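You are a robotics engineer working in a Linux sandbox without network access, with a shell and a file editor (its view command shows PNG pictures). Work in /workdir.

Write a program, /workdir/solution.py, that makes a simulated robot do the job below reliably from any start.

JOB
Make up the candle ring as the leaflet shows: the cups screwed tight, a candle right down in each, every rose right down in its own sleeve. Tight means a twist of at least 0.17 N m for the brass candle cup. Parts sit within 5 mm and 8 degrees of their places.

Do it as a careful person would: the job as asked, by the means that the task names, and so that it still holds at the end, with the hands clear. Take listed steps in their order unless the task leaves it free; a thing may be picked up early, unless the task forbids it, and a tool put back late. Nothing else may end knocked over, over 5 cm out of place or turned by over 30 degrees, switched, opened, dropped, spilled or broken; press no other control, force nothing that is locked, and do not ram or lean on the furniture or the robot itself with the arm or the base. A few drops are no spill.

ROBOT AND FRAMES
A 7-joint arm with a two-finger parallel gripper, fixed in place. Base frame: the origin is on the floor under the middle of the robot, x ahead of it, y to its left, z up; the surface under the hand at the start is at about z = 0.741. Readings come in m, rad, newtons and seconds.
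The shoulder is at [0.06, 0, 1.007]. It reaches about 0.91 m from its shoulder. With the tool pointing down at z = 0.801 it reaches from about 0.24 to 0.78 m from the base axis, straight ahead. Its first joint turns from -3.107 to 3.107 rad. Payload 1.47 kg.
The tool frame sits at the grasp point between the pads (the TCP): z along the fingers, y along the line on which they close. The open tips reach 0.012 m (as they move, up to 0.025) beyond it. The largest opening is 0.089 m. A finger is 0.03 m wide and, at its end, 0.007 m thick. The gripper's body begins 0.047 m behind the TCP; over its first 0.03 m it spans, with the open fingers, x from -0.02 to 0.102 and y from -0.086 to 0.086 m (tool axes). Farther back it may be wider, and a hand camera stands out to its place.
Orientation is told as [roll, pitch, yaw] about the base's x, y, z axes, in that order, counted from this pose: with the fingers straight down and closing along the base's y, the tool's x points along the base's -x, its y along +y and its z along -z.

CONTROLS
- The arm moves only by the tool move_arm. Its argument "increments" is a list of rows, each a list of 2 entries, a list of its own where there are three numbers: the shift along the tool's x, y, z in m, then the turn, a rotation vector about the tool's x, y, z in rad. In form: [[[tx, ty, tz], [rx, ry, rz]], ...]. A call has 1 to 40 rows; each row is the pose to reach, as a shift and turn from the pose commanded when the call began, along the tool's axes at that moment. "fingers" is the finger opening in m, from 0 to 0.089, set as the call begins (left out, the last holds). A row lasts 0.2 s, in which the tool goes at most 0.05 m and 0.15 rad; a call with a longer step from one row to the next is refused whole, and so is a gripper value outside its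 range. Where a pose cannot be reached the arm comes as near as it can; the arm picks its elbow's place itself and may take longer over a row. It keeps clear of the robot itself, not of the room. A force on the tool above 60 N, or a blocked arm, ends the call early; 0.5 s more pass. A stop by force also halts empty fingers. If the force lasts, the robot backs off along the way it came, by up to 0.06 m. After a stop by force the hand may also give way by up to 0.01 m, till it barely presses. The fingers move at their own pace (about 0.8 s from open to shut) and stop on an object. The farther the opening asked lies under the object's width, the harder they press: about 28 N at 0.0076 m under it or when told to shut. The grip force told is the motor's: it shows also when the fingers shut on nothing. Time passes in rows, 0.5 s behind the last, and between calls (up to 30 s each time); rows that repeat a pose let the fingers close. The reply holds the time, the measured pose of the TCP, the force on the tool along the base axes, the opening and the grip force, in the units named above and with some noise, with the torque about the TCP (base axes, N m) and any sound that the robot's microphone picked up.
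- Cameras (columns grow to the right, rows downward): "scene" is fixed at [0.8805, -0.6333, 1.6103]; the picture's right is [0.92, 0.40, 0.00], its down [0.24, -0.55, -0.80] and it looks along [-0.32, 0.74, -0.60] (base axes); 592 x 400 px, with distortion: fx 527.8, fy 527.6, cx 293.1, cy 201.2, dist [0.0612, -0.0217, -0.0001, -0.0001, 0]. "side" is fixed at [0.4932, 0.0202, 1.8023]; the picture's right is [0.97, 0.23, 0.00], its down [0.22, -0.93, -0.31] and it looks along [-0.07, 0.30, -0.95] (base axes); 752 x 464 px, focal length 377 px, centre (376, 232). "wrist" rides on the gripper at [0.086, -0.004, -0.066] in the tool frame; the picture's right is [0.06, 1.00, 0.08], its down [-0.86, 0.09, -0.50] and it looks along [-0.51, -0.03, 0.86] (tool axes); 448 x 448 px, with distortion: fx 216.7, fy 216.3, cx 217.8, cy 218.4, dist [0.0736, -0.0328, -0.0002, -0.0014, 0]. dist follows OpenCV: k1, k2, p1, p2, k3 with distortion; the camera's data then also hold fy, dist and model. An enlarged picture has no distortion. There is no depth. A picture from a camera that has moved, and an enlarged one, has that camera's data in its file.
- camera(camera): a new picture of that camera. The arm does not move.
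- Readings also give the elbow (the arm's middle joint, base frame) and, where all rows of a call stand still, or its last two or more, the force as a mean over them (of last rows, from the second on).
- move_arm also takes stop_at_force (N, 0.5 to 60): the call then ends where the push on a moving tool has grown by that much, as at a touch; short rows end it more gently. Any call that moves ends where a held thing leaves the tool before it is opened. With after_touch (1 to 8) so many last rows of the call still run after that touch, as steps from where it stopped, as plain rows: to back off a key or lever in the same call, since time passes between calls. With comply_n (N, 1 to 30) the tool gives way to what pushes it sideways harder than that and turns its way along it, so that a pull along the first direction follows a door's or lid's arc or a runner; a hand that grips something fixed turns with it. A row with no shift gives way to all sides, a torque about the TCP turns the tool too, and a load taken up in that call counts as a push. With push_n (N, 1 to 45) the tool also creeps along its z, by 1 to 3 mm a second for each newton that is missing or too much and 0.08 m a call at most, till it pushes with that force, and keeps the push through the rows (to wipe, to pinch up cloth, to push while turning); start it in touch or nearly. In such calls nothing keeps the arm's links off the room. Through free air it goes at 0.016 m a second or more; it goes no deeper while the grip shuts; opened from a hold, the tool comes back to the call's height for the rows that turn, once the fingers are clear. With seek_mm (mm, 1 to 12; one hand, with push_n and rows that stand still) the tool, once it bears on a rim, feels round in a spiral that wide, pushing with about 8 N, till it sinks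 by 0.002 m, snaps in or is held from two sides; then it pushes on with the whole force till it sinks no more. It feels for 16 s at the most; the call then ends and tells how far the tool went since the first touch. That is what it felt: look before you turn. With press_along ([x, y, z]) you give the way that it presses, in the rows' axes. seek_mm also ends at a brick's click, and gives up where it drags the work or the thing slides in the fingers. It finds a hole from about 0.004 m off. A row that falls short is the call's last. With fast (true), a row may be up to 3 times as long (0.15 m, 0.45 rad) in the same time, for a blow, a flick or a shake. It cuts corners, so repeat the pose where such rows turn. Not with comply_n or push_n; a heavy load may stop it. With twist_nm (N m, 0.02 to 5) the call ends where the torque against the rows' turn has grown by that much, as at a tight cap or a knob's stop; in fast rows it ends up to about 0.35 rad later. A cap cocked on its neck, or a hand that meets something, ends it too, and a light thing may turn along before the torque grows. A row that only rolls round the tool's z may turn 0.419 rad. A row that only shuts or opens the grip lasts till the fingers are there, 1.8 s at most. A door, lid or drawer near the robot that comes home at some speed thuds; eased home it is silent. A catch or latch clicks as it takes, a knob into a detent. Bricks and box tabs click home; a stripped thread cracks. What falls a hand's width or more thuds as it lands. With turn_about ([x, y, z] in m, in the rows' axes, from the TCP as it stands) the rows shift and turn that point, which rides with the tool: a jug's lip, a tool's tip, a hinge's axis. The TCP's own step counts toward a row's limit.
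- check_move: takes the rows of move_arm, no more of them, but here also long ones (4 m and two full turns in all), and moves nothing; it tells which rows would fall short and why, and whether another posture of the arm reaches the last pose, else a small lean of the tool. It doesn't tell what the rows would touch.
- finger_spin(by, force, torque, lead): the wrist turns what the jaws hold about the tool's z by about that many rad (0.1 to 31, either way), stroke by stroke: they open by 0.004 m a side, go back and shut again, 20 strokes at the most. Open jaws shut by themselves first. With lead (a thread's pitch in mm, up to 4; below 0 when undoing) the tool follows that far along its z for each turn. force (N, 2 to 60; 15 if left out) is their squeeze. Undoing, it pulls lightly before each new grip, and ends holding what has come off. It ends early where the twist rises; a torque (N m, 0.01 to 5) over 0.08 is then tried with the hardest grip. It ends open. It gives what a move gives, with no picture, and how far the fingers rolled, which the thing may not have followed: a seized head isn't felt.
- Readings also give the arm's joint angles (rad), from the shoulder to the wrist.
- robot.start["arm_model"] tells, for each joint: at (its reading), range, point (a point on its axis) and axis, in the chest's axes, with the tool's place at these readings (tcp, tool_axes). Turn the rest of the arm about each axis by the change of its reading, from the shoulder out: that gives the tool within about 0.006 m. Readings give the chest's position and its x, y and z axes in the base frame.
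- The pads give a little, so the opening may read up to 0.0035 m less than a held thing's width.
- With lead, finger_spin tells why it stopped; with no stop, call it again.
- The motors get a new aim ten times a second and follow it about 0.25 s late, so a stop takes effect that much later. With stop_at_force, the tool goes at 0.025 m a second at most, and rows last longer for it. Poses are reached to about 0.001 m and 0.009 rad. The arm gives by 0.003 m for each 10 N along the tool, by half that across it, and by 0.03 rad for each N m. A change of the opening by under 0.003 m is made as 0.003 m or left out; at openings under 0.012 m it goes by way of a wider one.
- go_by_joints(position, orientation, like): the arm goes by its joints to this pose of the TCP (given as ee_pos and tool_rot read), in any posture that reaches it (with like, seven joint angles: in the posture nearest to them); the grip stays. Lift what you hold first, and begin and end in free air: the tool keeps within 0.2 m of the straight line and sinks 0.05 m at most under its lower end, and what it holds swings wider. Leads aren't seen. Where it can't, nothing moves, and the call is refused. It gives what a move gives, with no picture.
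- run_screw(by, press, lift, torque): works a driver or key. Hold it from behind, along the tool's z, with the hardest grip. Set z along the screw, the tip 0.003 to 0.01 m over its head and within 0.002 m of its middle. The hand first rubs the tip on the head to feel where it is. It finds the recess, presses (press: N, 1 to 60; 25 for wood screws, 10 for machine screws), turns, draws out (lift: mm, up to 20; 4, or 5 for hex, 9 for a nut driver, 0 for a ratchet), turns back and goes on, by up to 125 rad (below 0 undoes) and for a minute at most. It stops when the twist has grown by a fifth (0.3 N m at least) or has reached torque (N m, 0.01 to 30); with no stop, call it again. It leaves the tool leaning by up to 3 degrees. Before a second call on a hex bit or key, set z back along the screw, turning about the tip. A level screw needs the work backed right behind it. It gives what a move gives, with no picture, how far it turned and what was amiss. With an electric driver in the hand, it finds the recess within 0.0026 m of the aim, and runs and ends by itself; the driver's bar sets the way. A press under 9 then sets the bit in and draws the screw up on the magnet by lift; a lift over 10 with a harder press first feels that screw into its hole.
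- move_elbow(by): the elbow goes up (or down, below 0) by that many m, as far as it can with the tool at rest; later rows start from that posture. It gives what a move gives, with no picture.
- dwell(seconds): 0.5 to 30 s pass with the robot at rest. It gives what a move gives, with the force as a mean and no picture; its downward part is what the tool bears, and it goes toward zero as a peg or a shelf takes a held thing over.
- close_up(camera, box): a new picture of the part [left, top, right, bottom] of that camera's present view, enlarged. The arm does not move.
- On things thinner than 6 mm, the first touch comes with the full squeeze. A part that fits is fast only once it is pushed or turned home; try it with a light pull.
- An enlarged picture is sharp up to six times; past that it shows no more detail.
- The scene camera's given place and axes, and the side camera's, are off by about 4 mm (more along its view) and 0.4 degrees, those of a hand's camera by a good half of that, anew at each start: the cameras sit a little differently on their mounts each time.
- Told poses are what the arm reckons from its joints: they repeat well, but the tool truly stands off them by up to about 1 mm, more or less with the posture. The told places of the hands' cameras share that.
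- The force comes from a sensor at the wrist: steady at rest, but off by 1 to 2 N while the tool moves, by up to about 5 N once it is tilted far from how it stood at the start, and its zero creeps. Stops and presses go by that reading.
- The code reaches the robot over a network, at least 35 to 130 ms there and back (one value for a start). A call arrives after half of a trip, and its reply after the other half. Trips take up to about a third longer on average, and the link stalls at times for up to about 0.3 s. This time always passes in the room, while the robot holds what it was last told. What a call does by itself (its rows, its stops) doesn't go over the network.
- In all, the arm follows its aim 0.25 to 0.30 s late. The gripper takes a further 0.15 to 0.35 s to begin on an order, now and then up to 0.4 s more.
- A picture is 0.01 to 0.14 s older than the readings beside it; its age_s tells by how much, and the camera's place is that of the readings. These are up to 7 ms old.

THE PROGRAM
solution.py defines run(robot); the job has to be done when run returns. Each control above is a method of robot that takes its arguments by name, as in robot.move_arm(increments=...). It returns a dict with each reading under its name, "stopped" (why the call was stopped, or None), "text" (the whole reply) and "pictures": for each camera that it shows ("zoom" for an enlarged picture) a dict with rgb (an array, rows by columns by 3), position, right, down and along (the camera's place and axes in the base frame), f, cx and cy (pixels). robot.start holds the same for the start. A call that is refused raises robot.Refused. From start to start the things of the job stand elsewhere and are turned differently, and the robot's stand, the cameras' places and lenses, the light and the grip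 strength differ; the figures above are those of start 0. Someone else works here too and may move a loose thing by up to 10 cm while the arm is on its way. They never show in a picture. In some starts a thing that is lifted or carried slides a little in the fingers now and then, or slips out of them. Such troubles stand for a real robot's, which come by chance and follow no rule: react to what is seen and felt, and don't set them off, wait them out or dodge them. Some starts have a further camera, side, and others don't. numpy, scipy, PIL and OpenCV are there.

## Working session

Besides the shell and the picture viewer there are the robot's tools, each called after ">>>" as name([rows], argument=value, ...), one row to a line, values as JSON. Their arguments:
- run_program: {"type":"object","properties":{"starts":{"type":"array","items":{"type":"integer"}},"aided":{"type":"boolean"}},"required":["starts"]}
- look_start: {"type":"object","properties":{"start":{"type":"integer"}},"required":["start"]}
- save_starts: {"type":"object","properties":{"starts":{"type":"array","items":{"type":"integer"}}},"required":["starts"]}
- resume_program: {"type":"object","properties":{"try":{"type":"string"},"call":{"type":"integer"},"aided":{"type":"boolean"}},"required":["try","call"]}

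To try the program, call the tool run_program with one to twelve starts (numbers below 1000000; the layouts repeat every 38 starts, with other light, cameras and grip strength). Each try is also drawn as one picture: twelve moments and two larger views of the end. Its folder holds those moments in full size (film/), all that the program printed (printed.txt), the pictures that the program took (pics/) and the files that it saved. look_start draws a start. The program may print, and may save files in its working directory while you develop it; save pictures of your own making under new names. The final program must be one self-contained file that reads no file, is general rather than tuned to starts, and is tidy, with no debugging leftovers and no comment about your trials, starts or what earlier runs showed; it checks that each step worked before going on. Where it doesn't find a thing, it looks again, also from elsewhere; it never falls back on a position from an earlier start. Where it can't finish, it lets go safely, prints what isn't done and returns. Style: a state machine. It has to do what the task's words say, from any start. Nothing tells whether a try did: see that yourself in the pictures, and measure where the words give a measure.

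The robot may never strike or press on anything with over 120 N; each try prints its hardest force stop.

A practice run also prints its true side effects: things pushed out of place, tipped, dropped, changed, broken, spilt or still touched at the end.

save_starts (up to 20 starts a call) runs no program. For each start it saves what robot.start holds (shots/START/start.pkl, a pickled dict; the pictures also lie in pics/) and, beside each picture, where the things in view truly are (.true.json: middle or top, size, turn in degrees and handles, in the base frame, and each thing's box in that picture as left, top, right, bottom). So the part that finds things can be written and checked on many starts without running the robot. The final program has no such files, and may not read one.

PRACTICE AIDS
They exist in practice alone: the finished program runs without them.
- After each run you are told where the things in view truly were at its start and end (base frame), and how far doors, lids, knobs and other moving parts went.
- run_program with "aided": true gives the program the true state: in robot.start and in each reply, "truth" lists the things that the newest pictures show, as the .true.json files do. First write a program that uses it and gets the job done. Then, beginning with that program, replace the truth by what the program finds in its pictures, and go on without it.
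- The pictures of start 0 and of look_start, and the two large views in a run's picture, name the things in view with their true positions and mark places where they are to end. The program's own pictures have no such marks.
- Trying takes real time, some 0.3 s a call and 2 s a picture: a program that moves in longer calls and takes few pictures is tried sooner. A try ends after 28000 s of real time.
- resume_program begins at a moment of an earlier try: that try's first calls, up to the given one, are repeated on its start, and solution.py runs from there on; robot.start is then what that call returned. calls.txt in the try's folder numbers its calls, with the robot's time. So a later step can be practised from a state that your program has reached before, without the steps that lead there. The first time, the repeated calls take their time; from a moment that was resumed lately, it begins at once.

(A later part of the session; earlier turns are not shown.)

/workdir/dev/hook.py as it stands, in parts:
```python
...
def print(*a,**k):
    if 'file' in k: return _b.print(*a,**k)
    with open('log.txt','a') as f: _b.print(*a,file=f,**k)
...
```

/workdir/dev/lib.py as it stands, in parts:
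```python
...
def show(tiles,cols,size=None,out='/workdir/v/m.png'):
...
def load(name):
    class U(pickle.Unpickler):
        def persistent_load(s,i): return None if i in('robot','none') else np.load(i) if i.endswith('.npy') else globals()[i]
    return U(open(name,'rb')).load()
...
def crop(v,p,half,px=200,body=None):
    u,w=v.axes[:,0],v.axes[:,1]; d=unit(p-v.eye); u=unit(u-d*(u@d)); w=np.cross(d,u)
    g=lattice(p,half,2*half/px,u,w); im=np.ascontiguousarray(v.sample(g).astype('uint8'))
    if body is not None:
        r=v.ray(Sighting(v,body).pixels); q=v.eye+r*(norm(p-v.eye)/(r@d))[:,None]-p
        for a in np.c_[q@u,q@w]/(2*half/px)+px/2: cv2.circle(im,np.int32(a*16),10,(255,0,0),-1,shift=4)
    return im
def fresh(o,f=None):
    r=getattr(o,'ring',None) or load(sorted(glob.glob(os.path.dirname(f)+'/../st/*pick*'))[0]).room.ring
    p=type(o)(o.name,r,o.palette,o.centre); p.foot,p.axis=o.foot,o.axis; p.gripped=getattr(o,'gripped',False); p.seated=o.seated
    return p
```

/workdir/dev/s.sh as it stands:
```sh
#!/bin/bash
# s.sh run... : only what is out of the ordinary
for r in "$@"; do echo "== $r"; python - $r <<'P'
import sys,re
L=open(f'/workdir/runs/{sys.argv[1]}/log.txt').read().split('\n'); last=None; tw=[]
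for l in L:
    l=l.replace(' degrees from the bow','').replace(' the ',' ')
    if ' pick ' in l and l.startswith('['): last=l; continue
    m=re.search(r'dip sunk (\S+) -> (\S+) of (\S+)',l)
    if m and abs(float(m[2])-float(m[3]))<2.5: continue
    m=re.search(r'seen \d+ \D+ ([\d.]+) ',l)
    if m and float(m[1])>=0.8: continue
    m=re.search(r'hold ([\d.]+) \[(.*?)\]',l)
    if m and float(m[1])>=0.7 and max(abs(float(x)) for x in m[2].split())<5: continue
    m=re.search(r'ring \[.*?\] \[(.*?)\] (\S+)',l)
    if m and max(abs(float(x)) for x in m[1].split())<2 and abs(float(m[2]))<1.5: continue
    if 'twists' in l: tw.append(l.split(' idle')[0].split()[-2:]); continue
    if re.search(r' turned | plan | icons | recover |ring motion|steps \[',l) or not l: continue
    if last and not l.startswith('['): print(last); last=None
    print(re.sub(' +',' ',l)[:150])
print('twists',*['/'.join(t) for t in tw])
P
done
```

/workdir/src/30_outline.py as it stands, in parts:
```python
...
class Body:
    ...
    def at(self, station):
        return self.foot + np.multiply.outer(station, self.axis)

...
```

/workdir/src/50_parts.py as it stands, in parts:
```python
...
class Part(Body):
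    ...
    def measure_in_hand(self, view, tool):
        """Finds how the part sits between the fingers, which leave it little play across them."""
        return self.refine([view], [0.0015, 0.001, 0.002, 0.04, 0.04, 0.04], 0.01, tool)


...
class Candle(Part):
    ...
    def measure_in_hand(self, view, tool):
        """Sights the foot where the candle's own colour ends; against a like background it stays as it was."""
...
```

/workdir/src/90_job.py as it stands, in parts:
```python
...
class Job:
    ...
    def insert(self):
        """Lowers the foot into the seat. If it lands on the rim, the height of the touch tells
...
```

```bash
cd /workdir && rm -rf runs/029*/st runs/029*/w runs/028*/st runs/028*/w runs/030*/st runs/030*/w; df -h . | tail -1; ls runs/031_start38 runs/031_start38/film; for s in 41 43 50; do echo == $s; bash dev/s.sh 031_start$s; done
```

```text
/dev/vda        252G   30G   52G  37% /
runs/031_start38:
big107582400.npy
big108406550.npy
big108426875.npy
big113474512.npy
calls.txt
film
film.png
log.txt
pics
printed.txt
replies.txt
solution.py
st
truth.txt
w

runs/031_start38/film:
00_0s.png
01_38s.png
02_71s.png
03_131s.png
04_210s.png
05_297s.png
06_461s.png
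07_646s.png
08_849s.png
09_993s.png
10_1160s.png
11_1334s.png
== 41
== 031_start41
[30 survey 32s] None
 steps ('cup', 'pink rose', 'purple rose', 'yellow rose', 'candle') ['yellow rose', 'purple rose', 'pink rose', 'pink rose', 'purple rose', 'yellow ro
[460 lay_down 695s] pink rose at 220
[468 survey 705s] pink rose at 220
[549 pick 797s] purple rose at 100 slant 40 cost 2.60
 dip sunk -1.5 -> -1.5 of 22.8 off [0.2 0.2]
[591 lay_down 853s] purple rose at 260
[596 survey 859s] purple rose at 260
[647 pick 934s] purple rose at 260 slant 40 cost 2.41
 hold 0.77 [ 0.8 -5.6 0.2] [-0.64 0.05 -0.77] 0.0376
 hold 0.64 [ 0.1 -5.7 0.1] [-0.63 0.05 -0.77] 0.0376
 dip sunk 0.6 -> 0.6 of 22.8 off [-0.9 -0.2]
 dip sunk 0.1 -> 0.1 of 22.8 off [ 0.4 -0.4]
 seek [ 1.5 -8.4 -33.1] sight [-0.89 -0.23 -0.39] sunk 33.2
insert: purple rose passed beside its sleeve
 hold 0.73 [ 0.1 6.7 -0.4] [-0.64 -0.02 -0.77] 0.0376
 hold 1.0 [ 0.6 6.6 -0.1] [-0.64 -0.01 -0.77] 0.0376
 dip sunk 2.9 -> 2.9 of 22.8 off [ 0. -0.4]
 dip sunk 0.7 -> 0.7 of 22.8 off [-0.2 -0.6]
 seek [ 0.8 2.4 -23.9] sight [-0.02 0.92 -0.4 ] sunk 24.6
[715 pick 1016s] yellow rose at 20 slant 50 cost 2.79
 dip sunk 0.4 -> 0.4 of 22.8 off [ 0.3 -0.6]
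 dip sunk 0.1 -> 0.1 of 22.8 off [0.4 0.4]
 seek [ -1.2 -0.2 -24.2] sight [-0.51 0.82 -0.26] sunk 24.3
[868 review 1179s] None
[841 pick 1154s] candle at 300 slant 0 cost 0.78
 NOT SHOWN 877 pink rose
 NOT SHOWN 877 yellow rose
[877 finish 1186s] None
The candle ring is made up.
twists 30/30 42/40 40/39
== 43
== 031_start43
[34 survey 43s] None
 steps ('cup', 'pink rose', 'yellow rose', 'purple rose', 'candle') ['purple rose', 'yellow rose', 'pink rose', 'pink rose', 'yellow rose', 'purple ro
 seen 156 purple rose 0.56 [0.2429 0.5863 0.7194] [0. 0.02 1. ]
 seen 171 candle 0.0 [0.659 0.4925 0.6948] [-0.8 0.6 -0.09]
 seen 176 candle 0.0 [ 0.1112 -0.0069 0.7459] [0.19 0.93 0.3 ]
 seen 181 candle 0.0 [0.4871 0.6506 0.718 ] [-0.37 -0.34 -0.87]
 seen 186 candle 0.0 [0.0522 0.0477 0.7422] [0.93 0.16 0.34]
 seen 191 candle 0.0 [0.5634 0.593 0.7106] [-0.11 0.01 -0.99]
[630 pick 961s] candle at 180 slant 10 cost 0.86
choose: no loose candle was found
[657 survey 990s] candle at 300
[735 review 1077s] None
[743 finish 1087s] None
[705 pick 1048s] candle at 300 slant -20 cost 1.18
The candle ring is made up.
twists 42/38 31/30 30/31
== 50
== 031_start50
[30 survey 41s] None
 steps ('cup', 'pink rose', 'purple rose', 'yellow rose', 'candle') ['yellow rose', 'purple rose', 'pink rose', 'pink rose', 'purple rose', 'yellow ro
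[241 pick 441s] cup at 180 slant 0 cost 0.60
 ring [140 220 180] [ 0.2 2.4 -0. ] -0.23 res 0.7
[319 pick 559s] cup at 300 slant -10 cost 2.13
reach_cup: hand finds no way there
[346 survey 585s] cup at 300
reach_cup: hand finds no way there
[389 survey 631s] cup at 300
[677 pick 999s] candle at 60 slant 0 cost 0.57
 dip sunk 19.9 -> 19.9 of 22.4 off [ 0. -0.7]
[764 review 1091s] None
[772 finish 1097s] None
[736 pick 1063s] candle at 300 slant 0 cost 0.61
The candle ring is made up.
twists 82/81 57/49 49/45
```

```bash
cd /workdir && cat src/50_parts.py
```

```text
# ---------------------------------------------------------------- the parts

BLOCK_HEIGHT = 0.0285  # of the two wooden blocks that the kit comes with


class Part(Body):
    """A part of the kit. Its axis runs from the foot, which goes into the ring, to the top.

    The tables of each kind are in catalogue size. CENTRE is the station by which the part
    is sighted. MOUTH is the foot's height as it meets its seat, ENTRY how far it then slides
    in and REST its height in the end. GRIPS are rows of station, width and cost, of which
    only the first leaves the foot free. BITES say how far the finger tips go past the station
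    and SLANTS how far the fingers may lean from the axis, in degrees, the best first.
    TILTS are the angles from upright at which the part can be left on the table.
    """

    PLAIN, SPAN = 0.5, 0.075
    TILTS = (0, 90)

    def __init__(self, name, ring, palette, centre, axis=UP):
        self.name, self.ring, self.palette = name, ring, palette
        self.tall, self.wide = ring.tall, ring.wide
        super().__init__(centre, axis, self.CYLINDERS, self.RIMS, self.CONES)
        size = np.array([ring.tall, ring.tall, ring.wide])
        self.cylinders, self.rims, self.cones = self.cylinders * size, self.rims * size[1:], self.cones * size[1:]
        self.put(centre, axis)
        self.seated = self.gripped = False

    @property
    def centre(self):
        return self.at(self.CENTRE * self.tall)

    @property
    def bottom(self):
        """The height of the part's lowest point."""
        return np.min(self.at(self.cylinders[:, :2])[..., 2] - self.cylinders[:, 2:] * norm(self.axis[:2]))

    def colour(self, rgb):
        return self.palette.yellow(rgb)

    def laid(self, spot, axis):
        """The part as it would lie on the table over this spot."""
        return self.posed(spot + UP * (self.ring.table - self.posed(spot, axis).bottom), axis)

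    def put(self, centre, axis):
        self.foot, self.axis = centre - unit(axis) * self.CENTRE * self.tall, unit(axis)

    def posed(self, centre, axis):
        other = copy.copy(self)
        other.put(centre, axis)
        return other

    def refine(self, views, doubts, span, axes=np.eye(3), guess=None):
        """Fits the pose to the edges and tells the share of them that was found.

        The doubts are those of a shift along and a turn about the given axes; the fit may
        start from a guess at the part's axis.
        """
        def model(numbers):
            return self.posed(self.centre + axes @ numbers[:3], turn(axes @ numbers[3:]) @ self.axis)

        start = 0.0 if guess is None else np.append(np.zeros(3), turn_vector(swing(self.axis, guess)) @ axes)
        numbers, share = fit_edges(views, model, doubts, span, start)
        self.put(model(numbers).centre, model(numbers).axis)
        return share

    def search(self, score, spread, flips=(1, 1, -1)):
        """Tries poses ever closer about the best ones so far, and tells the score reached."""
        length = self.cylinders[-1, 1]
        offset = self.CENTRE * self.tall - length / 2
        dice, middles, axes = np.random.default_rng(0), self.at([length / 2]), self.axis[None]
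        for shrink in 0.62 ** np.arange(7):
            parents = dice.integers(len(axes), size=800)
            middles = middles[parents] + axes[parents] * dice.normal(0, shrink * length / 6, (800, 1))
            middles += dice.normal(0, 0.003 * shrink ** 0.7, (800, 3))
            axes = axes[parents] + dice.normal(0, spread * shrink ** 1.5 + 0.01, (800, 3))
            axes = unit(axes) * dice.choice(flips, (800, 1))
            scores = score(middles + offset * axes, axes)
            middles, axes = (values[np.argsort(-scores)[:12]] for values in (middles, axes))
        self.put(middles[0] + offset * axes[0], axes[0])
        return scores.max()

    def measure(self, views):
        """Finds the part, whichever way it lies, in views from several sides; tells how well."""
        best, most = self, 0.0
        for part, share in self.fits(views):
            if share > most:
                best, most = part, share
            if most > 0.85:
                break
        self.put(best.centre, best.axis)
        return most

    def patch(self, view, span):
        """The point beside the centre, at most the span off, where a view shows the part's colour, or None."""
        step, radius = 0.0007, 0.0186 * self.wide
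        grid = lattice(self.centre, span + 1.6 * radius, step, *across(unit(self.centre - view.eye)))
        colour = self.colour(view.sample(grid)) * view.shows(grid)
        fill = band_mean(colour, 0, radius / step) - band_mean(colour, 1.3 * radius / step, 1.6 * radius / step)
        fill *= norm(grid - self.centre) < span
        if fill.max() < 0.35:
            return None
        colour *= norm(grid - grid[np.unravel_index(fill.argmax(), fill.shape)]) < 1.35 * radius
        return np.tensordot(colour, grid) / colour.sum()

    def centre_on_colour(self, views):
        """Moves the part to where the views show its colour, and tells which of them do."""
        rays = {view: unit(patch - view.eye) for view in views if (patch := self.patch(view, 0.015)) is not None}
        while len(rays) > 1:
            centre, misses = crossing([view.eye for view in rays], list(rays.values()))
            if misses.max() < 0.005:
                self.put(centre, self.axis)
                return list(rays)
            del rays[list(rays)[misses.argmax()]]
        return []

    def spot(self, view):
        """The point near the centre at which a view shows the part, or None."""
        seen = copy.copy(self)
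        return seen.centre if seen.refine([view], [0.004, 0.004, 0.001] + [0.01] * 3, 0.01) > self.PLAIN else None

    def shows_in(self, view):
        """Whether a view shows the part where it is thought to be."""
        spot = self.spot(view)
        return spot is not None and norm(np.cross(spot - self.centre, unit(spot - view.eye))) < 0.005

    def measure_in_hand(self, view, tool):
        """Finds how the part sits between the fingers, which leave it little play across them."""
        return self.refine([view], [0.0015, 0.001, 0.002, 0.04, 0.04, 0.04], 0.01, tool)


class Stud(Part):
    """The ring's threaded pin on its collar."""

    CYLINDERS = [(0.0, 0.005, 0.0085), (0.006, 0.015, 0.0029)]
    RIMS = [(0.005, 0.0085), (0.006, 0.0073)]
    CONES = [(0.006, 0.0029, 0.014, 0.0029)]
    CENTRE, REST = 0.006, 0.0484


class Cup(Part):
    CYLINDERS = [(0.0, 0.0135, 0.0128), (0.0135, 0.0165, 0.0214), (0.0165, 0.037, 0.0132)]
    RIMS = [(0.0, 0.003), (0.0, 0.013), (0.0165, 0.0216), (0.037, 0.0136), (0.037, 0.0102)]
    CONES = []
    CENTRE, MOUTH, ENTRY, REST = 0.02, 0.0643, 0.0065, 0.0555
    GRIPS = [(0.029, 0.0263, 0.0), (0.036, 0.0263, 0.5), (0.002, 0.0256, 1.0), (0.015, 0.0428, 1.5)]
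    BITES = (0.008, 0.005, 0.002)
    SLANTS, SLANT_COST = (0, 10, -10, 20, -20, 30, 40), 0.15
    PLAIN = 0.65
    TILTS = (0, 58, 108)

    def shape_scores(self, view, centres, axes):
        """How well the cup's silhouette covers the brass in a view, for each of these poses."""
        plane = np.array(across(unit(self.centre - view.eye)))
        grid, flat = lattice(self.centre, 0.032, 0.002, *plane), [1, 1j] @ plane
        brass = ((self.colour(view.sample(grid)) - 0.4) * view.shows(grid)).ravel()
        shadows = (axes @ flat)[:, None]
        points = ((grid @ flat).ravel() - (centres @ flat)[:, None]) * np.exp(-1j * np.angle(shadows))
        inside = False
        for start, end, radius in self.cylinders:
            middle = (start + end) / 2 - self.CENTRE * self.tall
            beyond = (np.abs(points.real - middle * abs(shadows)) - (end - start) / 2 * abs(shadows)).clip(0)
            inside = inside | (beyond ** 2 < (radius ** 2 - points.imag ** 2) * (1.001 - abs(shadows) ** 2))
        return inside @ brass

    def fits(self, views):
        """Yields fitted poses with their shares: upright, then tumbled either way round."""
        cup = self.posed(self.centre, UP)
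        yield cup, cup.refine(views, [0.01] * 3 + [0.02] * 3, 0.012)
        for spread in (3.0, 0.2) if self.centre_on_colour(views) else ():
            cup = self.posed(self.centre, -cup.axis)
            cup.search(lambda *poses: sum(self.shape_scores(view, *poses) for view in views), spread, [1])
            yield cup, [cup.refine(views, [0.004] * 3 + [0.2] * 3, span) for span in (0.003, 0.001)][-1]


class Candle(Part):
    CYLINDERS = [(0.0, 0.05, 0.0095), (0.05, 0.103, 0.0086), (0.103, 0.117, 0.003)]
    RIMS = [(0.001, 0.00987)]
    CONES = [(0.0, 0.00987, 0.024, 0.00987), (0.024, 0.00987, 0.06, 0.00936),
             (0.06, 0.00936, 0.103, 0.0086), (0.103, 0.0086, 0.117, 0.0029)]
    CENTRE, MOUTH, ENTRY, REST = 0.07, 0.0925, 0.022, 0.0705
    GRIPS = [(0.08, 0.0185, 0.0), (0.055, 0.019, 0.5)]
    BITES = (0.016, 0.006, 0.003)
    SLANTS, SLANT_COST = (0, 10, -10, 20, -20, 30, 40, 50), 0.03
    SPAN = 0.09
    CHANCE = 0.22  # the share of an outline that a free search gains from stray edges
    PROFILE = ([(station, 0.0098 - 0.011 * station, 0.0, 1.0) for station in np.linspace(0.005, 0.1, 10)]
               + [(0.0, 0.004, -9.0, 1.0), (0.108, 0.0066, 0.4, 1.0), (0.113, 0.0045, 0.4, 1.0),
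                  (-0.018, 0.0098, 0.0, -1.5), (0.13, 0.0086, 0.0, -1.5)])  # station, radius, slope, weight

    def image(self, view):
        return super().image(view) * np.float32(self.palette.neutral(view.rgb))[..., None]

    def hides(self, points, eye):
        """A candle that stands by itself has its foot in a hole."""
        buried = (points - self.foot) @ self.axis < self.ENTRY * self.tall
        return super().hides(points, eye) | (buried & (self.axis[2] > 0.95 and not self.gripped))

    def edge_scores(self, images, centres, axes):
        """How well smooth wax with an edge on either side shows, for each of these poses."""
        stations, radii, slopes, weights = np.array(self.PROFILE).T[..., None]
        arms = axes[:, None] * (stations - self.CENTRE) * self.tall
        total, count, spine = 0.0, np.ones(arms.shape[:2]), centres[:, None] + arms
        for view, image in images.items():
            side, edges = unit(np.cross(axes, centres - view.eye))[:, None], []
            for way in (side, -side):
                rim, out = spine + way * radii * self.wide, 0.0022 * unit(way + slopes * axes[:, None])
                inner, outer = view.sample(rim - out, image), view.sample(rim + out, image)
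                mottle = norm(inner - view.sample(rim - out - arms / 8, image))
                contrast = norm((inner - outer)[..., :3]) ** 2
                edges.append(contrast / (contrast + mottle ** 2 + 0.0016) * inner[..., 3] * ramp(mottle, 0.4, 0.1))
            shown = view.shows(spine)
            total, count = total + np.sqrt(edges[0] * edges[1]) * shown, count + shown
        sunk = self.ring.table + radii[0] * self.wide - spine[:, :10, 2].min(1)
        return (total / count) @ weights[:, 0] / weights.clip(0).sum() - ramp(sunk, 0.003, 0.02)

    def wax_images(self, views):
        """For each view that takes the candle in: its smoothed colours, and how waxen they are."""
        images = {}
        for view in views:
            if view.shows(lattice(self.centre, 0.01, 0.01)).all():
                rgb = cv2.GaussianBlur(np.float32(view.rgb), (0, 0), 0.0008 * view.focal / view.depth(self.centre))
                images[view] = np.dstack([np.log(rgb + 10), np.float32(self.palette.wax(rgb))])
        return images

    def score_in(self, views):
        return max(0.0, self.edge_scores(self.wax_images(views), self.centre[None], self.axis[None])[0])

    def seek_in(self, views, spread):
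        """Moves the candle to the nearby pose that the views show best, and tells its score."""
        images = self.wax_images(views)
        return self.search(lambda *poses: self.edge_scores(images, *poses), spread)

    def fits(self, views):
        """Yields fitted poses with their shares: as expected, then sought afresh, which asks for more."""
        rough = copy.copy(self)
        if self.axis[2] == 1:
            candle = copy.copy(self)
            yield candle, candle.refine(views, [0.005, 0.005, 0.001] + [0.02] * 3, 0.008)
        if rough.seek_in(views, 0.15) > 0.35 and rough.refine(views, [0.003] * 3 + [0.05] * 3, 0.002) > 0.4:
            half = self.cylinders[-1, 1] / 2
            for axis, slide in itertools.product((rough.axis, -rough.axis), (0, 4, -4, 8, -8, 12, -12)):
                candle = self.posed(rough.at(half) + axis * (self.CENTRE * self.tall - half + slide / 1000), axis)
                yield candle, candle.refine(views, [0.003] * 3 + [0.05] * 3, 0.002) - self.CHANCE

    def measure_in_hand(self, view, tool):
        """Sights the foot where the candle's own colour ends; against a like background it stays as it was."""
        logs = np.log(cv2.GaussianBlur(np.float32(view.rgb), (0, 0), 1.0) + 10)
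        toward = unit(view.eye - self.foot)
        side = unit(np.cross(self.axis, toward))
        front, onward = np.cross(side, self.axis), np.cross(side, toward)
        station, radius = self.rims[0]
        unlike = logs - np.median(view.sample(self.at([np.linspace(0.015, 0.04, 12)]) + radius * front, logs)[0], 0)
        shade = unlike.mean(2)
        other = np.float32(np.maximum(ramp(norm(unlike - shade[..., None]), 0.08, 0.2), ramp(np.abs(shade), 0.3, 0.6)))
        spokes = heading(np.linspace(-1.2, 1.2, 25))[:, :2] @ [front, side]
        outward = unit(np.cross(np.cross(self.axis, spokes), toward))
        shifts = np.array(list(itertools.product(np.arange(-60, 61), np.arange(-15, 16)))) * 0.0002 @ [onward, side]
        rims = self.at(station) + radius * spokes + shifts[:, None]
        within = np.max([view.sample(rims - depth * outward, other) for depth in (0.0003, 0.001, 0.002, 0.004)], 0)
        beyond = np.mean([view.sample(rims + depth * outward, other) for depth in (0.0003, 0.0007)], 0)
        scores = (beyond - within).mean(1)
        if scores.max() > 0.5:
            self.foot = self.foot + shifts[scores.argmax()]
            return 1.0
        return 1.0 - within[len(shifts) // 2].mean()


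class Rose(Part):
    """Its head is too ragged for an outline and is sighted by colour."""

    CYLINDERS = [(0.0, 0.035, 0.00256), (0.037, 0.065, 0.0186)]
    RIMS = []
    CONES = [(0.002, 0.00256, 0.027, 0.00256)]
    CENTRE, MOUTH, ENTRY, REST = 0.052, 0.072, 0.0235, 0.0485
    GRIPS = [(0.0505, 0.0372, 0.0), (0.015, 0.005, 2.0), (0.006, 0.005, 2.5)]
    BITES = (0.012, 0.009, 0.005)
    SLANTS, SLANT_COST = (30, 35, 40, 45, 50, 55, 20, 10), 0.05
    TILTS = (88, 70, 50)

    def colour(self, rgb):
        return getattr(self.palette, self.name.split()[0])(rgb)

    def image(self, view):
        return np.dstack([super().image(view), np.float32(0.4 * self.palette.stem(view.rgb))])

    def outline(self, eye):
        points, tangents = super().outline(eye)
        radius, toward = self.cylinders[0, 2], unit(eye - self.foot)
        side = unit(np.cross(self.axis, toward))
        spokes = heading(np.linspace(0.5, np.pi - 0.5, 7))[:, :2] @ [side, np.cross(side, toward)]
        return np.vstack([points, self.at(radius) + radius * spokes]), np.vstack([tangents, np.cross(toward, spokes)])

    def stem_scores(self, views, axes):
        """How well a green stem shows in the views, for each of these axes through the head."""
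        points = self.centre - axes[:, None] * np.linspace(0.024, 0.05, 9)[:, None] * self.tall
        scores = []
        for view in views:
            toward = unit(self.centre - view.eye)
            green = cv2.GaussianBlur(np.float32(self.palette.stem(view.rgb)), (0, 0),
                                     0.001 * view.focal / view.depth(self.centre))
            aside = 0.0055 * self.wide * unit(np.cross(axes, toward))[:, None]
            ridge = view.sample(points, green) - sum(view.sample(points + k * aside, green) for k in (-1, 1)) / 2
            plain = view.shows(points) & (norm(np.cross(points - self.centre, toward)) > 0.022 * self.wide)
            scores.append(((ridge - 0.15) * plain).mean(1))
        return np.mean(scores, 0)

    def in_sleeve(self):
        lifts = self.centre - self.ring.seat(Ring.SLEEVES, self.REST + self.CENTRE)
        return np.any((norm(lifts[:, :2]) < 0.008) & (lifts[:, 2] > -0.005))

    def in_block(self, views):
        """Whether the head sits just over wood, as it does with the stem in a hole."""
        hole = at_height(self.centre, self.ring.table + BLOCK_HEIGHT * self.tall)
        about = hole + 0.008 * heading(round_about(12))[None]
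        return (abs(self.centre[2] - hole[2] - 0.028 * self.tall) < 0.008
                and any(self.palette.wood(view.sample(about)).mean() > 0.3 for view in views))

    def fits(self, views):
        """Yields fitted poses with their shares: along the stem, or upright where a hole hides that."""
        views = self.centre_on_colour(views)
        if not views or norm(self.centre - self.ring.ribbon().centre) < 0.018:
            return
        if self.in_sleeve():
            yield self.posed(self.centre, UP), 1.0
        axes = all_ways(6000)
        feet = self.centre[2] - axes[:, 2] * self.CENTRE * self.tall - self.ring.table
        unsupported = ramp(-feet, 0.003, 0.008) + ramp(feet, 0.003, 0.008) * ramp(axes[:, 2], 0.5, 0.8)
        scores = self.stem_scores(views, axes) - 0.06 * unsupported
        if scores.max() > 0.04:
            rose = self.posed(self.centre, axes[scores.argmax()])
            yield rose, rose.refine(views, [0.0015] * 3 + [0.1] * 3, 0.003)
        if self.in_block(views):
            yield self.posed(self.centre, UP), 0.7

    def spot(self, view):
        core = lattice(self.centre, 0.009 * self.wide, 0.001, *across(unit(self.centre - view.eye)))
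        other_colour = (1 - self.colour(view.sample(core))) * view.shows(core)
        stem = self.stem_scores([view], self.axis[None])[0]
        if stem < -0.02 and abs(self.axis[2]) < 0.9:
            return None
        return self.centre if other_colour.mean() < 0.15 + np.clip(stem, 0.0, 0.4) else self.patch(view, 0.01)

    def measure_in_hand(self, view, tool):
        axes = turn(np.outer(np.linspace(-0.4, 0.4, 41), np.cross(self.axis, tool[:, 1]))) @ self.axis
        guess = axes[np.argmax(self.stem_scores([view], axes) - norm(axes - self.axis) ** 2)]
        return self.refine([view], [0.001, 0.001, 0.001, 0.05, 0.02, 0.05], 0.012, tool, guess)

    def beside(self, view, mouth):
        """Whether the lowered stem passes behind a sleeve (1) or before it (-1), where the green flange shows that."""
        spots = mouth + 0.0058 * self.wide * heading(bearing(mouth - view.eye) + round_about(4))
        colours = view.sample(spots[None])[0]
        if self.palette.tints(colours)[0].max() > -0.04:
            return 0
        far, left, near, right = colours[:, 2] + 5
        if near < 0.4 * min(left, right):
            return -1
        return int(far > 0.75 * max(left, near, right))


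def vote(views, points, images):
    """The mean that the views' images have where they show these tables of points."""
    total, count = 0.0, 0.5
    for view, image in zip(views, images):
        shown = np.all([view.shows(table) for table in points], 0)
        total = total + shown * np.min([view.sample(table, image) for table in points], 0)
        count = count + shown
    return np.float32(total / count)


class Overview:
    """What a sweep of pictures shows on the table."""

    STEP = 0.003

    def __init__(self, views, ring, palette):
        self.views, self.ring, self.palette = views, ring, palette
        self.grid = lattice(at_height(ring.centre, ring.table), 0.66, self.STEP)

    def images(self, colour):
        return [colour(cv2.GaussianBlur(np.float32(view.rgb), (0, 0), 0.7)) for view in self.views]

    def ring_motion(self, seated):
        """The shift and turn that bring the ring's seats to where they, or the parts in them, show."""
        ring = self.ring
        shifts, angles = lattice(0.0, 0.15, 0.002), np.arange(-50, 51) * DEG
        scores = np.zeros((len(angles), *shifts.shape[:2]))
        for seat in np.append(Ring.SLEEVES, Ring.STUDS):
            point, colour, radius = ring.seat(seat), self.palette.pale, 0.008
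            if seat in Ring.STUDS:
                point, colour = ring.seat(seat, Stud.REST + Stud.CENTRE), self.palette.yellow
            for part in seated:
                if not isinstance(part, Candle) and norm((part.centre - point)[:2]) < 0.01:
                    point, colour, radius = part.centre, part.colour, 0.018
            votes = vote(self.views, [self.grid + (point[2] - self.grid[..., 2:]) * UP], self.images(colour))
            votes = band_mean(votes ** 2, 0, radius * ring.wide / self.STEP)
            for score, angle in zip(scores, angles):
                cells = (shifts + ring.centre + turn(UP * angle) @ (point - ring.centre) - self.grid[0, 0]) / self.STEP
                score += cv2.remap(votes, np.float32(cells[..., :2]), None, cv2.INTER_LINEAR).clip(0) ** 0.5 / 9
        if scores.max() < 0.3:
            return None
        best, row, column = np.unravel_index(scores.argmax(), scores.shape)
        return shifts[row, column], angles[best]

    def bare_spots(self, corners):
        """Places with nothing on the table round about, within the outline of these points."""
        bare = vote(self.views, [self.grid], self.images(self.palette.bare))
        spots = self.grid[::8, ::8][band_mean(bare > 0.5, 0, 0.045 / self.STEP)[::8, ::8] > 0.9]
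        return spots[Delaunay(corners[:, :2]).find_simplex(spots[:, :2]) >= 0]

    def blocks(self):
        """The broad and the narrow wooden block, or None for each."""
        ring, found = self.ring, []
        height = BLOCK_HEIGHT * ring.tall
        wood = vote(self.views, [self.grid + height * UP, self.grid], self.images(self.palette.wood))
        wood = ramp(wood, 0.1, 0.5) * (ring.plate().distance(self.grid) > 0.001)
        for half in np.array([[0.104, 0.067], [0.104, 0.027]]) * ring.wide:
            best, most = None, 0.6
            for angle in np.arange(0, 180, 1.5) * DEG:
                gaps = Block(np.zeros(3), [*half, height], angle).distance(lattice(0.0, 0.17, self.STEP))
                inside, about = gaps < 0, (gaps > 0) & (gaps < 0.012)
                score = cv2.filter2D(wood, -1, inside / inside.sum() - about / about.sum())
                if score.max() > most:
                    centre = self.grid[np.unravel_index(score.argmax(), score.shape)]
                    best, most = Block(centre, [*half, height], angle), score.max()
            if best is not None:
                wood *= best.distance(self.grid) > 0.003
            found.append(best)
        return found

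    def candles_in(self, block):
        """The candles that hide the block's holes."""
        ring = self.ring
        holes = block.centre + np.outer([-0.0705, 0.0, 0.0705], block.axes[:, 0]) * ring.wide
        woods = [self.palette.wood(self.colours(lattice(hole + 0.036 * ring.tall * UP, 0.004, 0.002))) for hole in holes]
        return [Candle("candle", ring, self.palette, hole + UP * (0.01 + Candle.CENTRE) * ring.tall)
                for hole, wood in zip(holes, woods) if wood.mean() < 0.4]

    def bars(self, view):
        """How much each pixel of a view looks like the middle of a candle."""
        rgb = np.float32(view.rgb)
        logs, best = np.log(rgb + 10), 0.0
        pixels = np.dstack(np.meshgrid(*map(np.arange, rgb.shape[1::-1])))
        radii = 0.0098 * self.ring.wide * view.focal / view.depth(view.on_level(pixels, self.ring.table + 0.04))
        for angle in round_about(24)[:12]:
            offsets = lattice(0.0, 8, 1) @ turn(UP * angle)
            kernel = offsets[..., 0] * np.exp(-offsets ** 2 @ [0.6, 0.03, 0.0])
            slopes = np.tanh(norm(cv2.filter2D(logs, -1, kernel / np.abs(kernel).sum())) / 0.07) * view.unmasked
            aside = radii[..., None] * heading(angle)[:2]
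            best = np.maximum(best, np.minimum(view.read(pixels + aside, slopes), view.read(pixels - aside, slopes)) - 0.5 * slopes)
        return best * cv2.erode(self.palette.wax(rgb), disc(2))

    def stray_candles(self, earlier):
        """What may be candles, however they stand or lie, scored by how much better than in earlier views."""
        images, heights = [self.bars(view) for view in self.views], np.arange(0.01, 0.16, 0.01)
        votes = np.array([vote(self.views, [self.grid + UP * height], images) for height in heights])
        tops, scores = np.sort(votes, 0)[-3:].mean(0), {}
        for row, column in peaks(tops - band_mean(tops, 5, 12), 8, 0.05, 40):
            seed = self.grid[row, column] + UP * heights[votes[:, row, column].argmax()]
            candle = Candle("candle", self.ring, self.palette, seed)
            scores[candle] = candle.seek_in(self.views, 3.0) - candle.score_in(earlier)
        return scores

    def colours(self, points):
        """The colours that the views show at a table of points."""
        return np.vstack([view.sample(points)[view.shows(points)] for view in self.views])

    def blobs(self, colour):
        """The middles of things of this colour that are about as large as a cup or a rose."""
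        images, radius = self.images(colour), 0.016 * self.ring.wide / (2 * self.STEP)
        levels = [self.grid[::2, ::2] + UP * height for height in np.arange(0.012, 0.125, 0.007)]
        votes = ndimage.gaussian_filter1d([vote(self.views, [level], images) for level in levels], 1.0, axis=0)
        cores = np.array([band_mean(layer ** 2, 0, radius) for layer in votes])
        scores = cores - np.array([band_mean(layer ** 2, 1.6 * radius, 2.2 * radius) for layer in votes])
        return [levels[cores[:, row, column].argmax()][row, column]
                for row, column in peaks(scores.max(0), 1.7 * radius, 0.17, 8)]
```

View /workdir/runs/031_start38/film.png

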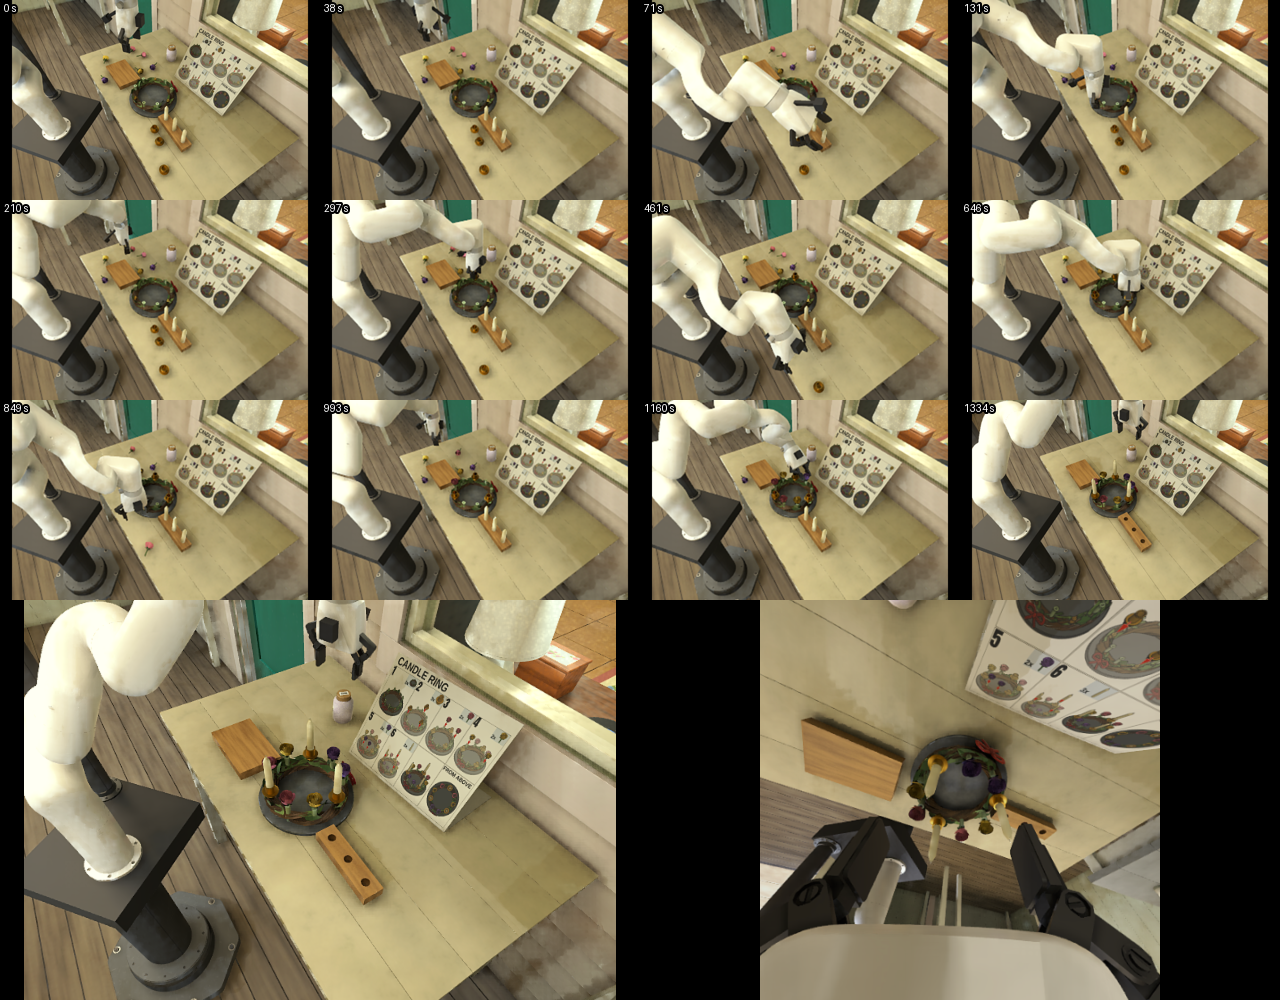

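View /workdir/runs/031_start43/film.png

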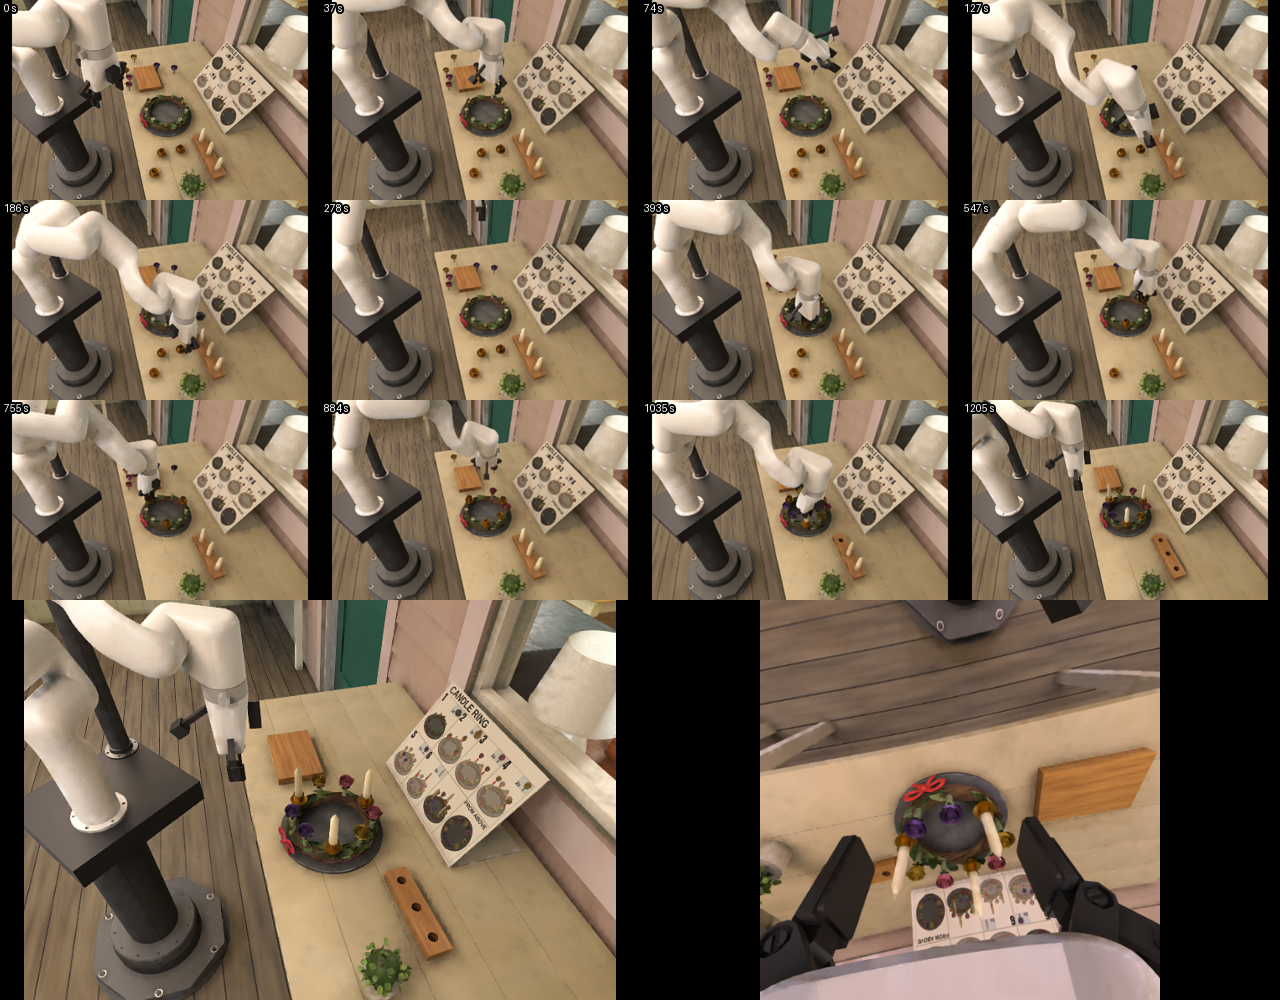

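```bash
cd /workdir && cat src/30_outline.py; cat dev/lib.py; cat /tmp/v1.py; ls runs/031_start41/w | grep -E '^06[4-9]'
```

```text
# ---------------------------------------------------------------- round bodies in pictures

def box_distance(*oversteps):
    """The signed distance to a box, given by how much a point oversteps each pair of faces."""
    return np.sqrt(np.sum(np.maximum(oversteps, 0) ** 2, 0)) + np.minimum(np.max(oversteps, 0), 0)


class Body:
    """A stack of cylinders on one axis: rows of start, end and radius, counted from the foot.

    Its edges in a picture are its rims (rows of station and radius) and the flanks of its
    cones (rows of a station and radius for either end).
    """

    def __init__(self, foot, axis, cylinders, rims=(), cones=()):
        self.foot, self.axis = np.array(foot, float), unit(axis)
        self.cylinders, self.rims = np.reshape(cylinders, (-1, 3)), np.reshape(rims, (-1, 2))
        self.cones = np.reshape(cones, (-1, 2, 2))

    def at(self, station):
        return self.foot + np.multiply.outer(station, self.axis)

    def distance(self, points):
        along = (points - self.foot) @ self.axis
        out = norm(points - self.at(along))
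        gaps = np.full(along.shape, np.inf)
        for start, end, radius in self.cylinders:
            gaps = np.minimum(gaps, box_distance(np.maximum(start - along, along - end), out - radius))
        return gaps

    def outline(self, eye):
        """Points on the body's edges as seen from the eye, and the edges' directions."""
        toward = eye - self.at((eye - self.foot) @ self.axis)
        front, side = unit(toward), unit(np.cross(self.axis, toward))
        points, tangents = [], []
        for start, end in self.cones:
            stations, radii = np.linspace(start, end, 12)[1:-1].T
            near = min(radii.mean() / norm(toward), 1.0)
            for sign in (-1, 1):
                points.append(self.at(stations) + np.outer(radii, near * front + sign * np.sqrt(1 - near ** 2) * side))
                tangents.append(unit(np.gradient(points[-1], axis=0)))
        spokes = heading(round_about(36))[:, :2] @ [front, side]
        for station, radius in self.rims:
            points.append(self.at(station) + radius * spokes)
            tangents.append(np.cross(self.axis, spokes))
        return np.vstack(points), np.vstack(tangents)

    def image(self, view):
        """The image in which the body's edges are looked for."""
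        return np.float32(view.rgb) / 120

    def hides(self, points, eye):
        steps = np.linspace(0.03, 0.25, 32)[:, None, None] ** 2
        return (self.distance(points + steps * unit(eye - points)) < -0.0002).any(0)


def edge_slopes(view, image, pixels, normals, width):
    """How sharply an image changes across edges through these pixels."""
    change = view.read(pixels + width * normals, image) - view.read(pixels - width * normals, image)
    return norm(change.reshape(*pixels.shape[:2], -1))


class Sighting:
    """The edges that one view shows of a body, which may seem to have slipped across the view."""

    def __init__(self, view, body, slip=0.0):
        self.view, self.image = view, body.image(view)
        points, tangents = body.outline(view.eye)
        self.scale = view.focal / max(view.depth(points).mean(), 0.02)
        self.seen = view.shows(points[None])[0] & ~body.hides(points, view.eye)
        self.pixels = view.project(points[self.seen])
        along = unit(view.project((points + 1e-4 * tangents)[self.seen]) - self.pixels)
        self.normals = along[:, ::-1] * [1, -1]
        self.pixels += slip * self.scale

    def moved(self, body, slip):
        """How far out the edge points would lie for another pose of the body."""
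        pixels = self.view.project(body.outline(self.view.eye)[0][self.seen])
        return np.sum(((pixels - self.pixels) / self.scale + slip) * self.normals, 1)

    def blurred(self, width):
        return cv2.GaussianBlur(self.image, (0, 0), 0.7 * width)

    def best_slip(self, span):
        """The slip, by up to this span, that lays the outline on edges."""
        step = max(span / 20, 0.0004) * self.scale
        shifts = lattice(np.zeros(3), span * self.scale, step)[..., :2].reshape(-1, 1, 2)
        image, pixels = self.blurred(step), self.pixels + shifts
        slopes = (edge_slopes(self.view, image, pixels, self.normals, step)
                  - edge_slopes(self.view, image, pixels, self.normals[:, ::-1] * [1, -1], step))
        slips = shifts[:, 0] / self.scale
        return slips[np.argmax(np.tanh(slopes / 0.2).mean(1) * (1 - 0.1 * norm(slips / span) ** 2))]

    def trace(self, span):
        """How far out the nearest clear edge lies at each point, and its weight."""
        offsets = np.linspace(-1, 1, 61) * max(span * self.scale, 1.5)
        width = max(1.0, 0.0002 * self.scale)
        pixels = self.pixels + offsets[:, None, None] * self.normals
        slopes = edge_slopes(self.view, self.blurred(width), pixels, self.normals, width)
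        slopes = ndimage.gaussian_filter1d(slopes, 0.5 / (offsets[1] - offsets[0]), axis=0, mode="nearest")
        crests = np.pad((slopes[1:-1] > slopes[:-2]) & (slopes[1:-1] >= slopes[2:]), ((1, 1), (0, 0)))
        weights = np.tanh(slopes / 0.15) * crests
        best = (weights * np.exp(-(offsets[:, None] / offsets[-1]) ** 2)).argmax(0)
        return offsets[best] / self.scale, weights[best, np.arange(len(best))]


def fit_edges(views, model, doubts, span, start=0.0):
    """Fits a model, which makes a body of some numbers, to edges at most the span off.

    The numbers are expected to be zero, give or take their doubts. Views from different
    postures may disagree a little. Gives the numbers and the share of the outline found.
    """
    count = len(doubts)
    numbers = np.zeros(count) + start
    sightings = [s for s in (Sighting(view, model(numbers)) for view in views) if s.seen.sum() > 5]
    if not sightings:
        return numbers, 0.0
    numbers = np.concatenate([numbers] + [s.best_slip(span) for s in sightings])
    doubts = np.append(doubts, np.full(2 * len(sightings), 0.0007 if len(sightings) > 1 else 0.0001))
    for reach in (0.0016, 0.001, 0.0007):
        slips = numbers[count:].reshape(-1, 2)
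        renewed = [Sighting(s.view, model(numbers[:count]), slip) for s, slip in zip(sightings, slips)]
        sightings = [new if new.seen.any() else old for new, old in zip(renewed, sightings)]
        offsets, weights = map(np.concatenate, zip(*(s.trace(reach) for s in sightings)))

        def misses(guess):
            body = model(guess[:count])
            return np.concatenate([s.moved(body, slip) for s, slip in zip(sightings, guess[count:].reshape(-1, 2))]) - offsets

        def residuals(guess):
            scaled = misses(guess) / (reach / 3)
            return np.concatenate([weights * np.sign(scaled) * np.sqrt(np.log1p(scaled ** 2)), guess / doubts])

        numbers = least_squares(residuals, numbers, x_scale=np.maximum(doubts, 0.001), max_nfev=20).x
    return numbers[:count], np.mean((np.abs(misses(numbers)) < 0.0005) * (weights > 0.15))
import glob, pickle, sys, os, json, time
src=''.join(open(f).read() for f in sorted(glob.glob('/workdir/src/*.py')))
open('/tmp/all_src.py','w').write(src)
exec(compile(src,'/tmp/all_src.py','exec'))
from PIL import Image
np.set_printoptions(precision=4,suppress=True,linewidth=170,legacy='1.25')
def revive(v):
    if isinstance(v,dict) and v.get('isview'):
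        o=View.__new__(View); o.__dict__.update(v); return o
    if isinstance(v,list): return [revive(x) for x in v]
    if isinstance(v,dict): return {k:revive(x) for k,x in v.items()}
    return v
def data(s):
    return revive(pickle.load(open(sorted(glob.glob(f'/workdir/runs/*_start{s}/data.pkl'))[-1],'rb')))
def show(tiles,cols,size=None,out='/workdir/v/m.png'):
    T=[]
    for t in tiles:
        t=np.clip(t,0,255).astype('uint8')
        if t.ndim==2: t=np.dstack([t]*3)
        if size: t=cv2.resize(t,(size,int(size*t.shape[0]/t.shape[1])),interpolation=cv2.INTER_AREA)
        T.append(t)
    h=max(t.shape[0] for t in T); w=max(t.shape[1] for t in T)
    M=np.zeros((h*((len(T)+cols-1)//cols),w*cols,3),'uint8')
    for k,t in enumerate(T): M[k//cols*h:k//cols*h+t.shape[0],k%cols*w:k%cols*w+t.shape[1]]=t
    Image.fromarray(M).save(out)
def truth(s):
    th={}
    for f in glob.glob(f'/workdir/shots/{s}/pics/*.true.json'):
        for t in json.load(open(f))['things']: th[(t['name'],tuple(t['centre']))]=t
    return list(th.values())
def draw(v,body,im=None,col=(255,0,0),cover=None):
    im=v.rgb.copy() if im is None else im
    for p in Sighting(v,body).pixels: cv2.circle(im,np.int32(p*16),16,col,-1,shift=4)
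    return im
def setup(s):
    D=data(s); ring=Ring.__new__(Ring); ring.__dict__.update(D['ring']); pal=Palette([1,1,1]); pal.__dict__.update(D['palette'])
    return D,ring,pal
SS=(2,3,4,5,7,8,9,10,12,13)
def load(name):
    class U(pickle.Unpickler):
        def persistent_load(s,i): return None if i in('robot','none') else np.load(i) if i.endswith('.npy') else globals()[i]
    return U(open(name,'rb')).load()
def pics(run,fix=np.zeros(6)):
    out={}
    for f in sorted(glob.glob(run+'/pics/*zoom.png')):
        j=json.load(open(f[:-4]+'.json')); j['rgb']=np.array(Image.open(f).convert('RGB')); out[int(os.path.basename(f).split('_')[0])]=View(j,fix)
    return out
def crop(v,p,half,px=200,body=None):
    u,w=v.axes[:,0],v.axes[:,1]; d=unit(p-v.eye); u=unit(u-d*(u@d)); w=np.cross(d,u)
    g=lattice(p,half,2*half/px,u,w); im=np.ascontiguousarray(v.sample(g).astype('uint8'))
    if body is not None:
        r=v.ray(Sighting(v,body).pixels); q=v.eye+r*(norm(p-v.eye)/(r@d))[:,None]-p
        for a in np.c_[q@u,q@w]/(2*half/px)+px/2: cv2.circle(im,np.int32(a*16),10,(255,0,0),-1,shift=4)
    return im
def fresh(o,f=None):
    r=getattr(o,'ring',None) or load(sorted(glob.glob(os.path.dirname(f)+'/../st/*pick*'))[0]).room.ring
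    p=type(o)(o.name,r,o.palette,o.centre); p.foot,p.axis=o.foot,o.axis; p.gripped=getattr(o,'gripped',False); p.seated=o.seated
    return p
import sys; sys.path.insert(0,'/workdir/dev')
from lib import *
T=[]
for f in sys.argv[1:]:
    D=load(f); print(type(D),len(D),[type(x) for x in D])
    o,a=D[0],D[1]
    for v in a[0]: T.append(v.rgb)
show(T,3,400)
0640_blocks_.pkl
0647_measure_purplerose.pkl
0650_shows_in_purplerose.pkl
0660_measure_in_hand_purplerose.pkl
0665_follow_ring_.pkl
0667_measure_in_hand_purplerose.pkl
0669_measure_in_hand_purplerose.pkl
0681_beside_purplerose.pkl
0687_measure_in_hand_purplerose.pkl
0689_measure_in_hand_purplerose.pkl
0694_follow_ring_.pkl
0696_measure_in_hand_purplerose.pkl
```

```bash
cd /workdir && cat > /tmp/v9.py <<'E'
import sys; sys.path.insert(0,'/workdir/dev')
from lib import *
T=[]
for f in sys.argv[1:]:
    D=load(f); o,a=D[0],D[1]; v,tool=a
    p=fresh(o,f); q=copy.copy(p); sh=q.measure_in_hand(v,tool)
    print(f[-40:],round(sh,2),((q.foot-p.foot)@tool*1000).round(1))
    c=p.at(0.015)
    T+= [crop(v,c,0.03,300),crop(v,c,0.03,300,p),crop(v,c,0.03,300,q)]
show(T,3)
E
python /tmp/v9.py runs/031_start41/w/06{60,67,69,87}_measure_in_hand*
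```

```text
41/w/0660_measure_in_hand_purplerose.pkl 1.0 [-0.5  0.2  0.7]
41/w/0667_measure_in_hand_purplerose.pkl 0.77 [ 0.8 -5.6  0.2]
41/w/0669_measure_in_hand_purplerose.pkl 0.64 [ 0.1 -5.7  0.1]
41/w/0687_measure_in_hand_purplerose.pkl 0.73 [ 0.1  6.7 -0.4]
```

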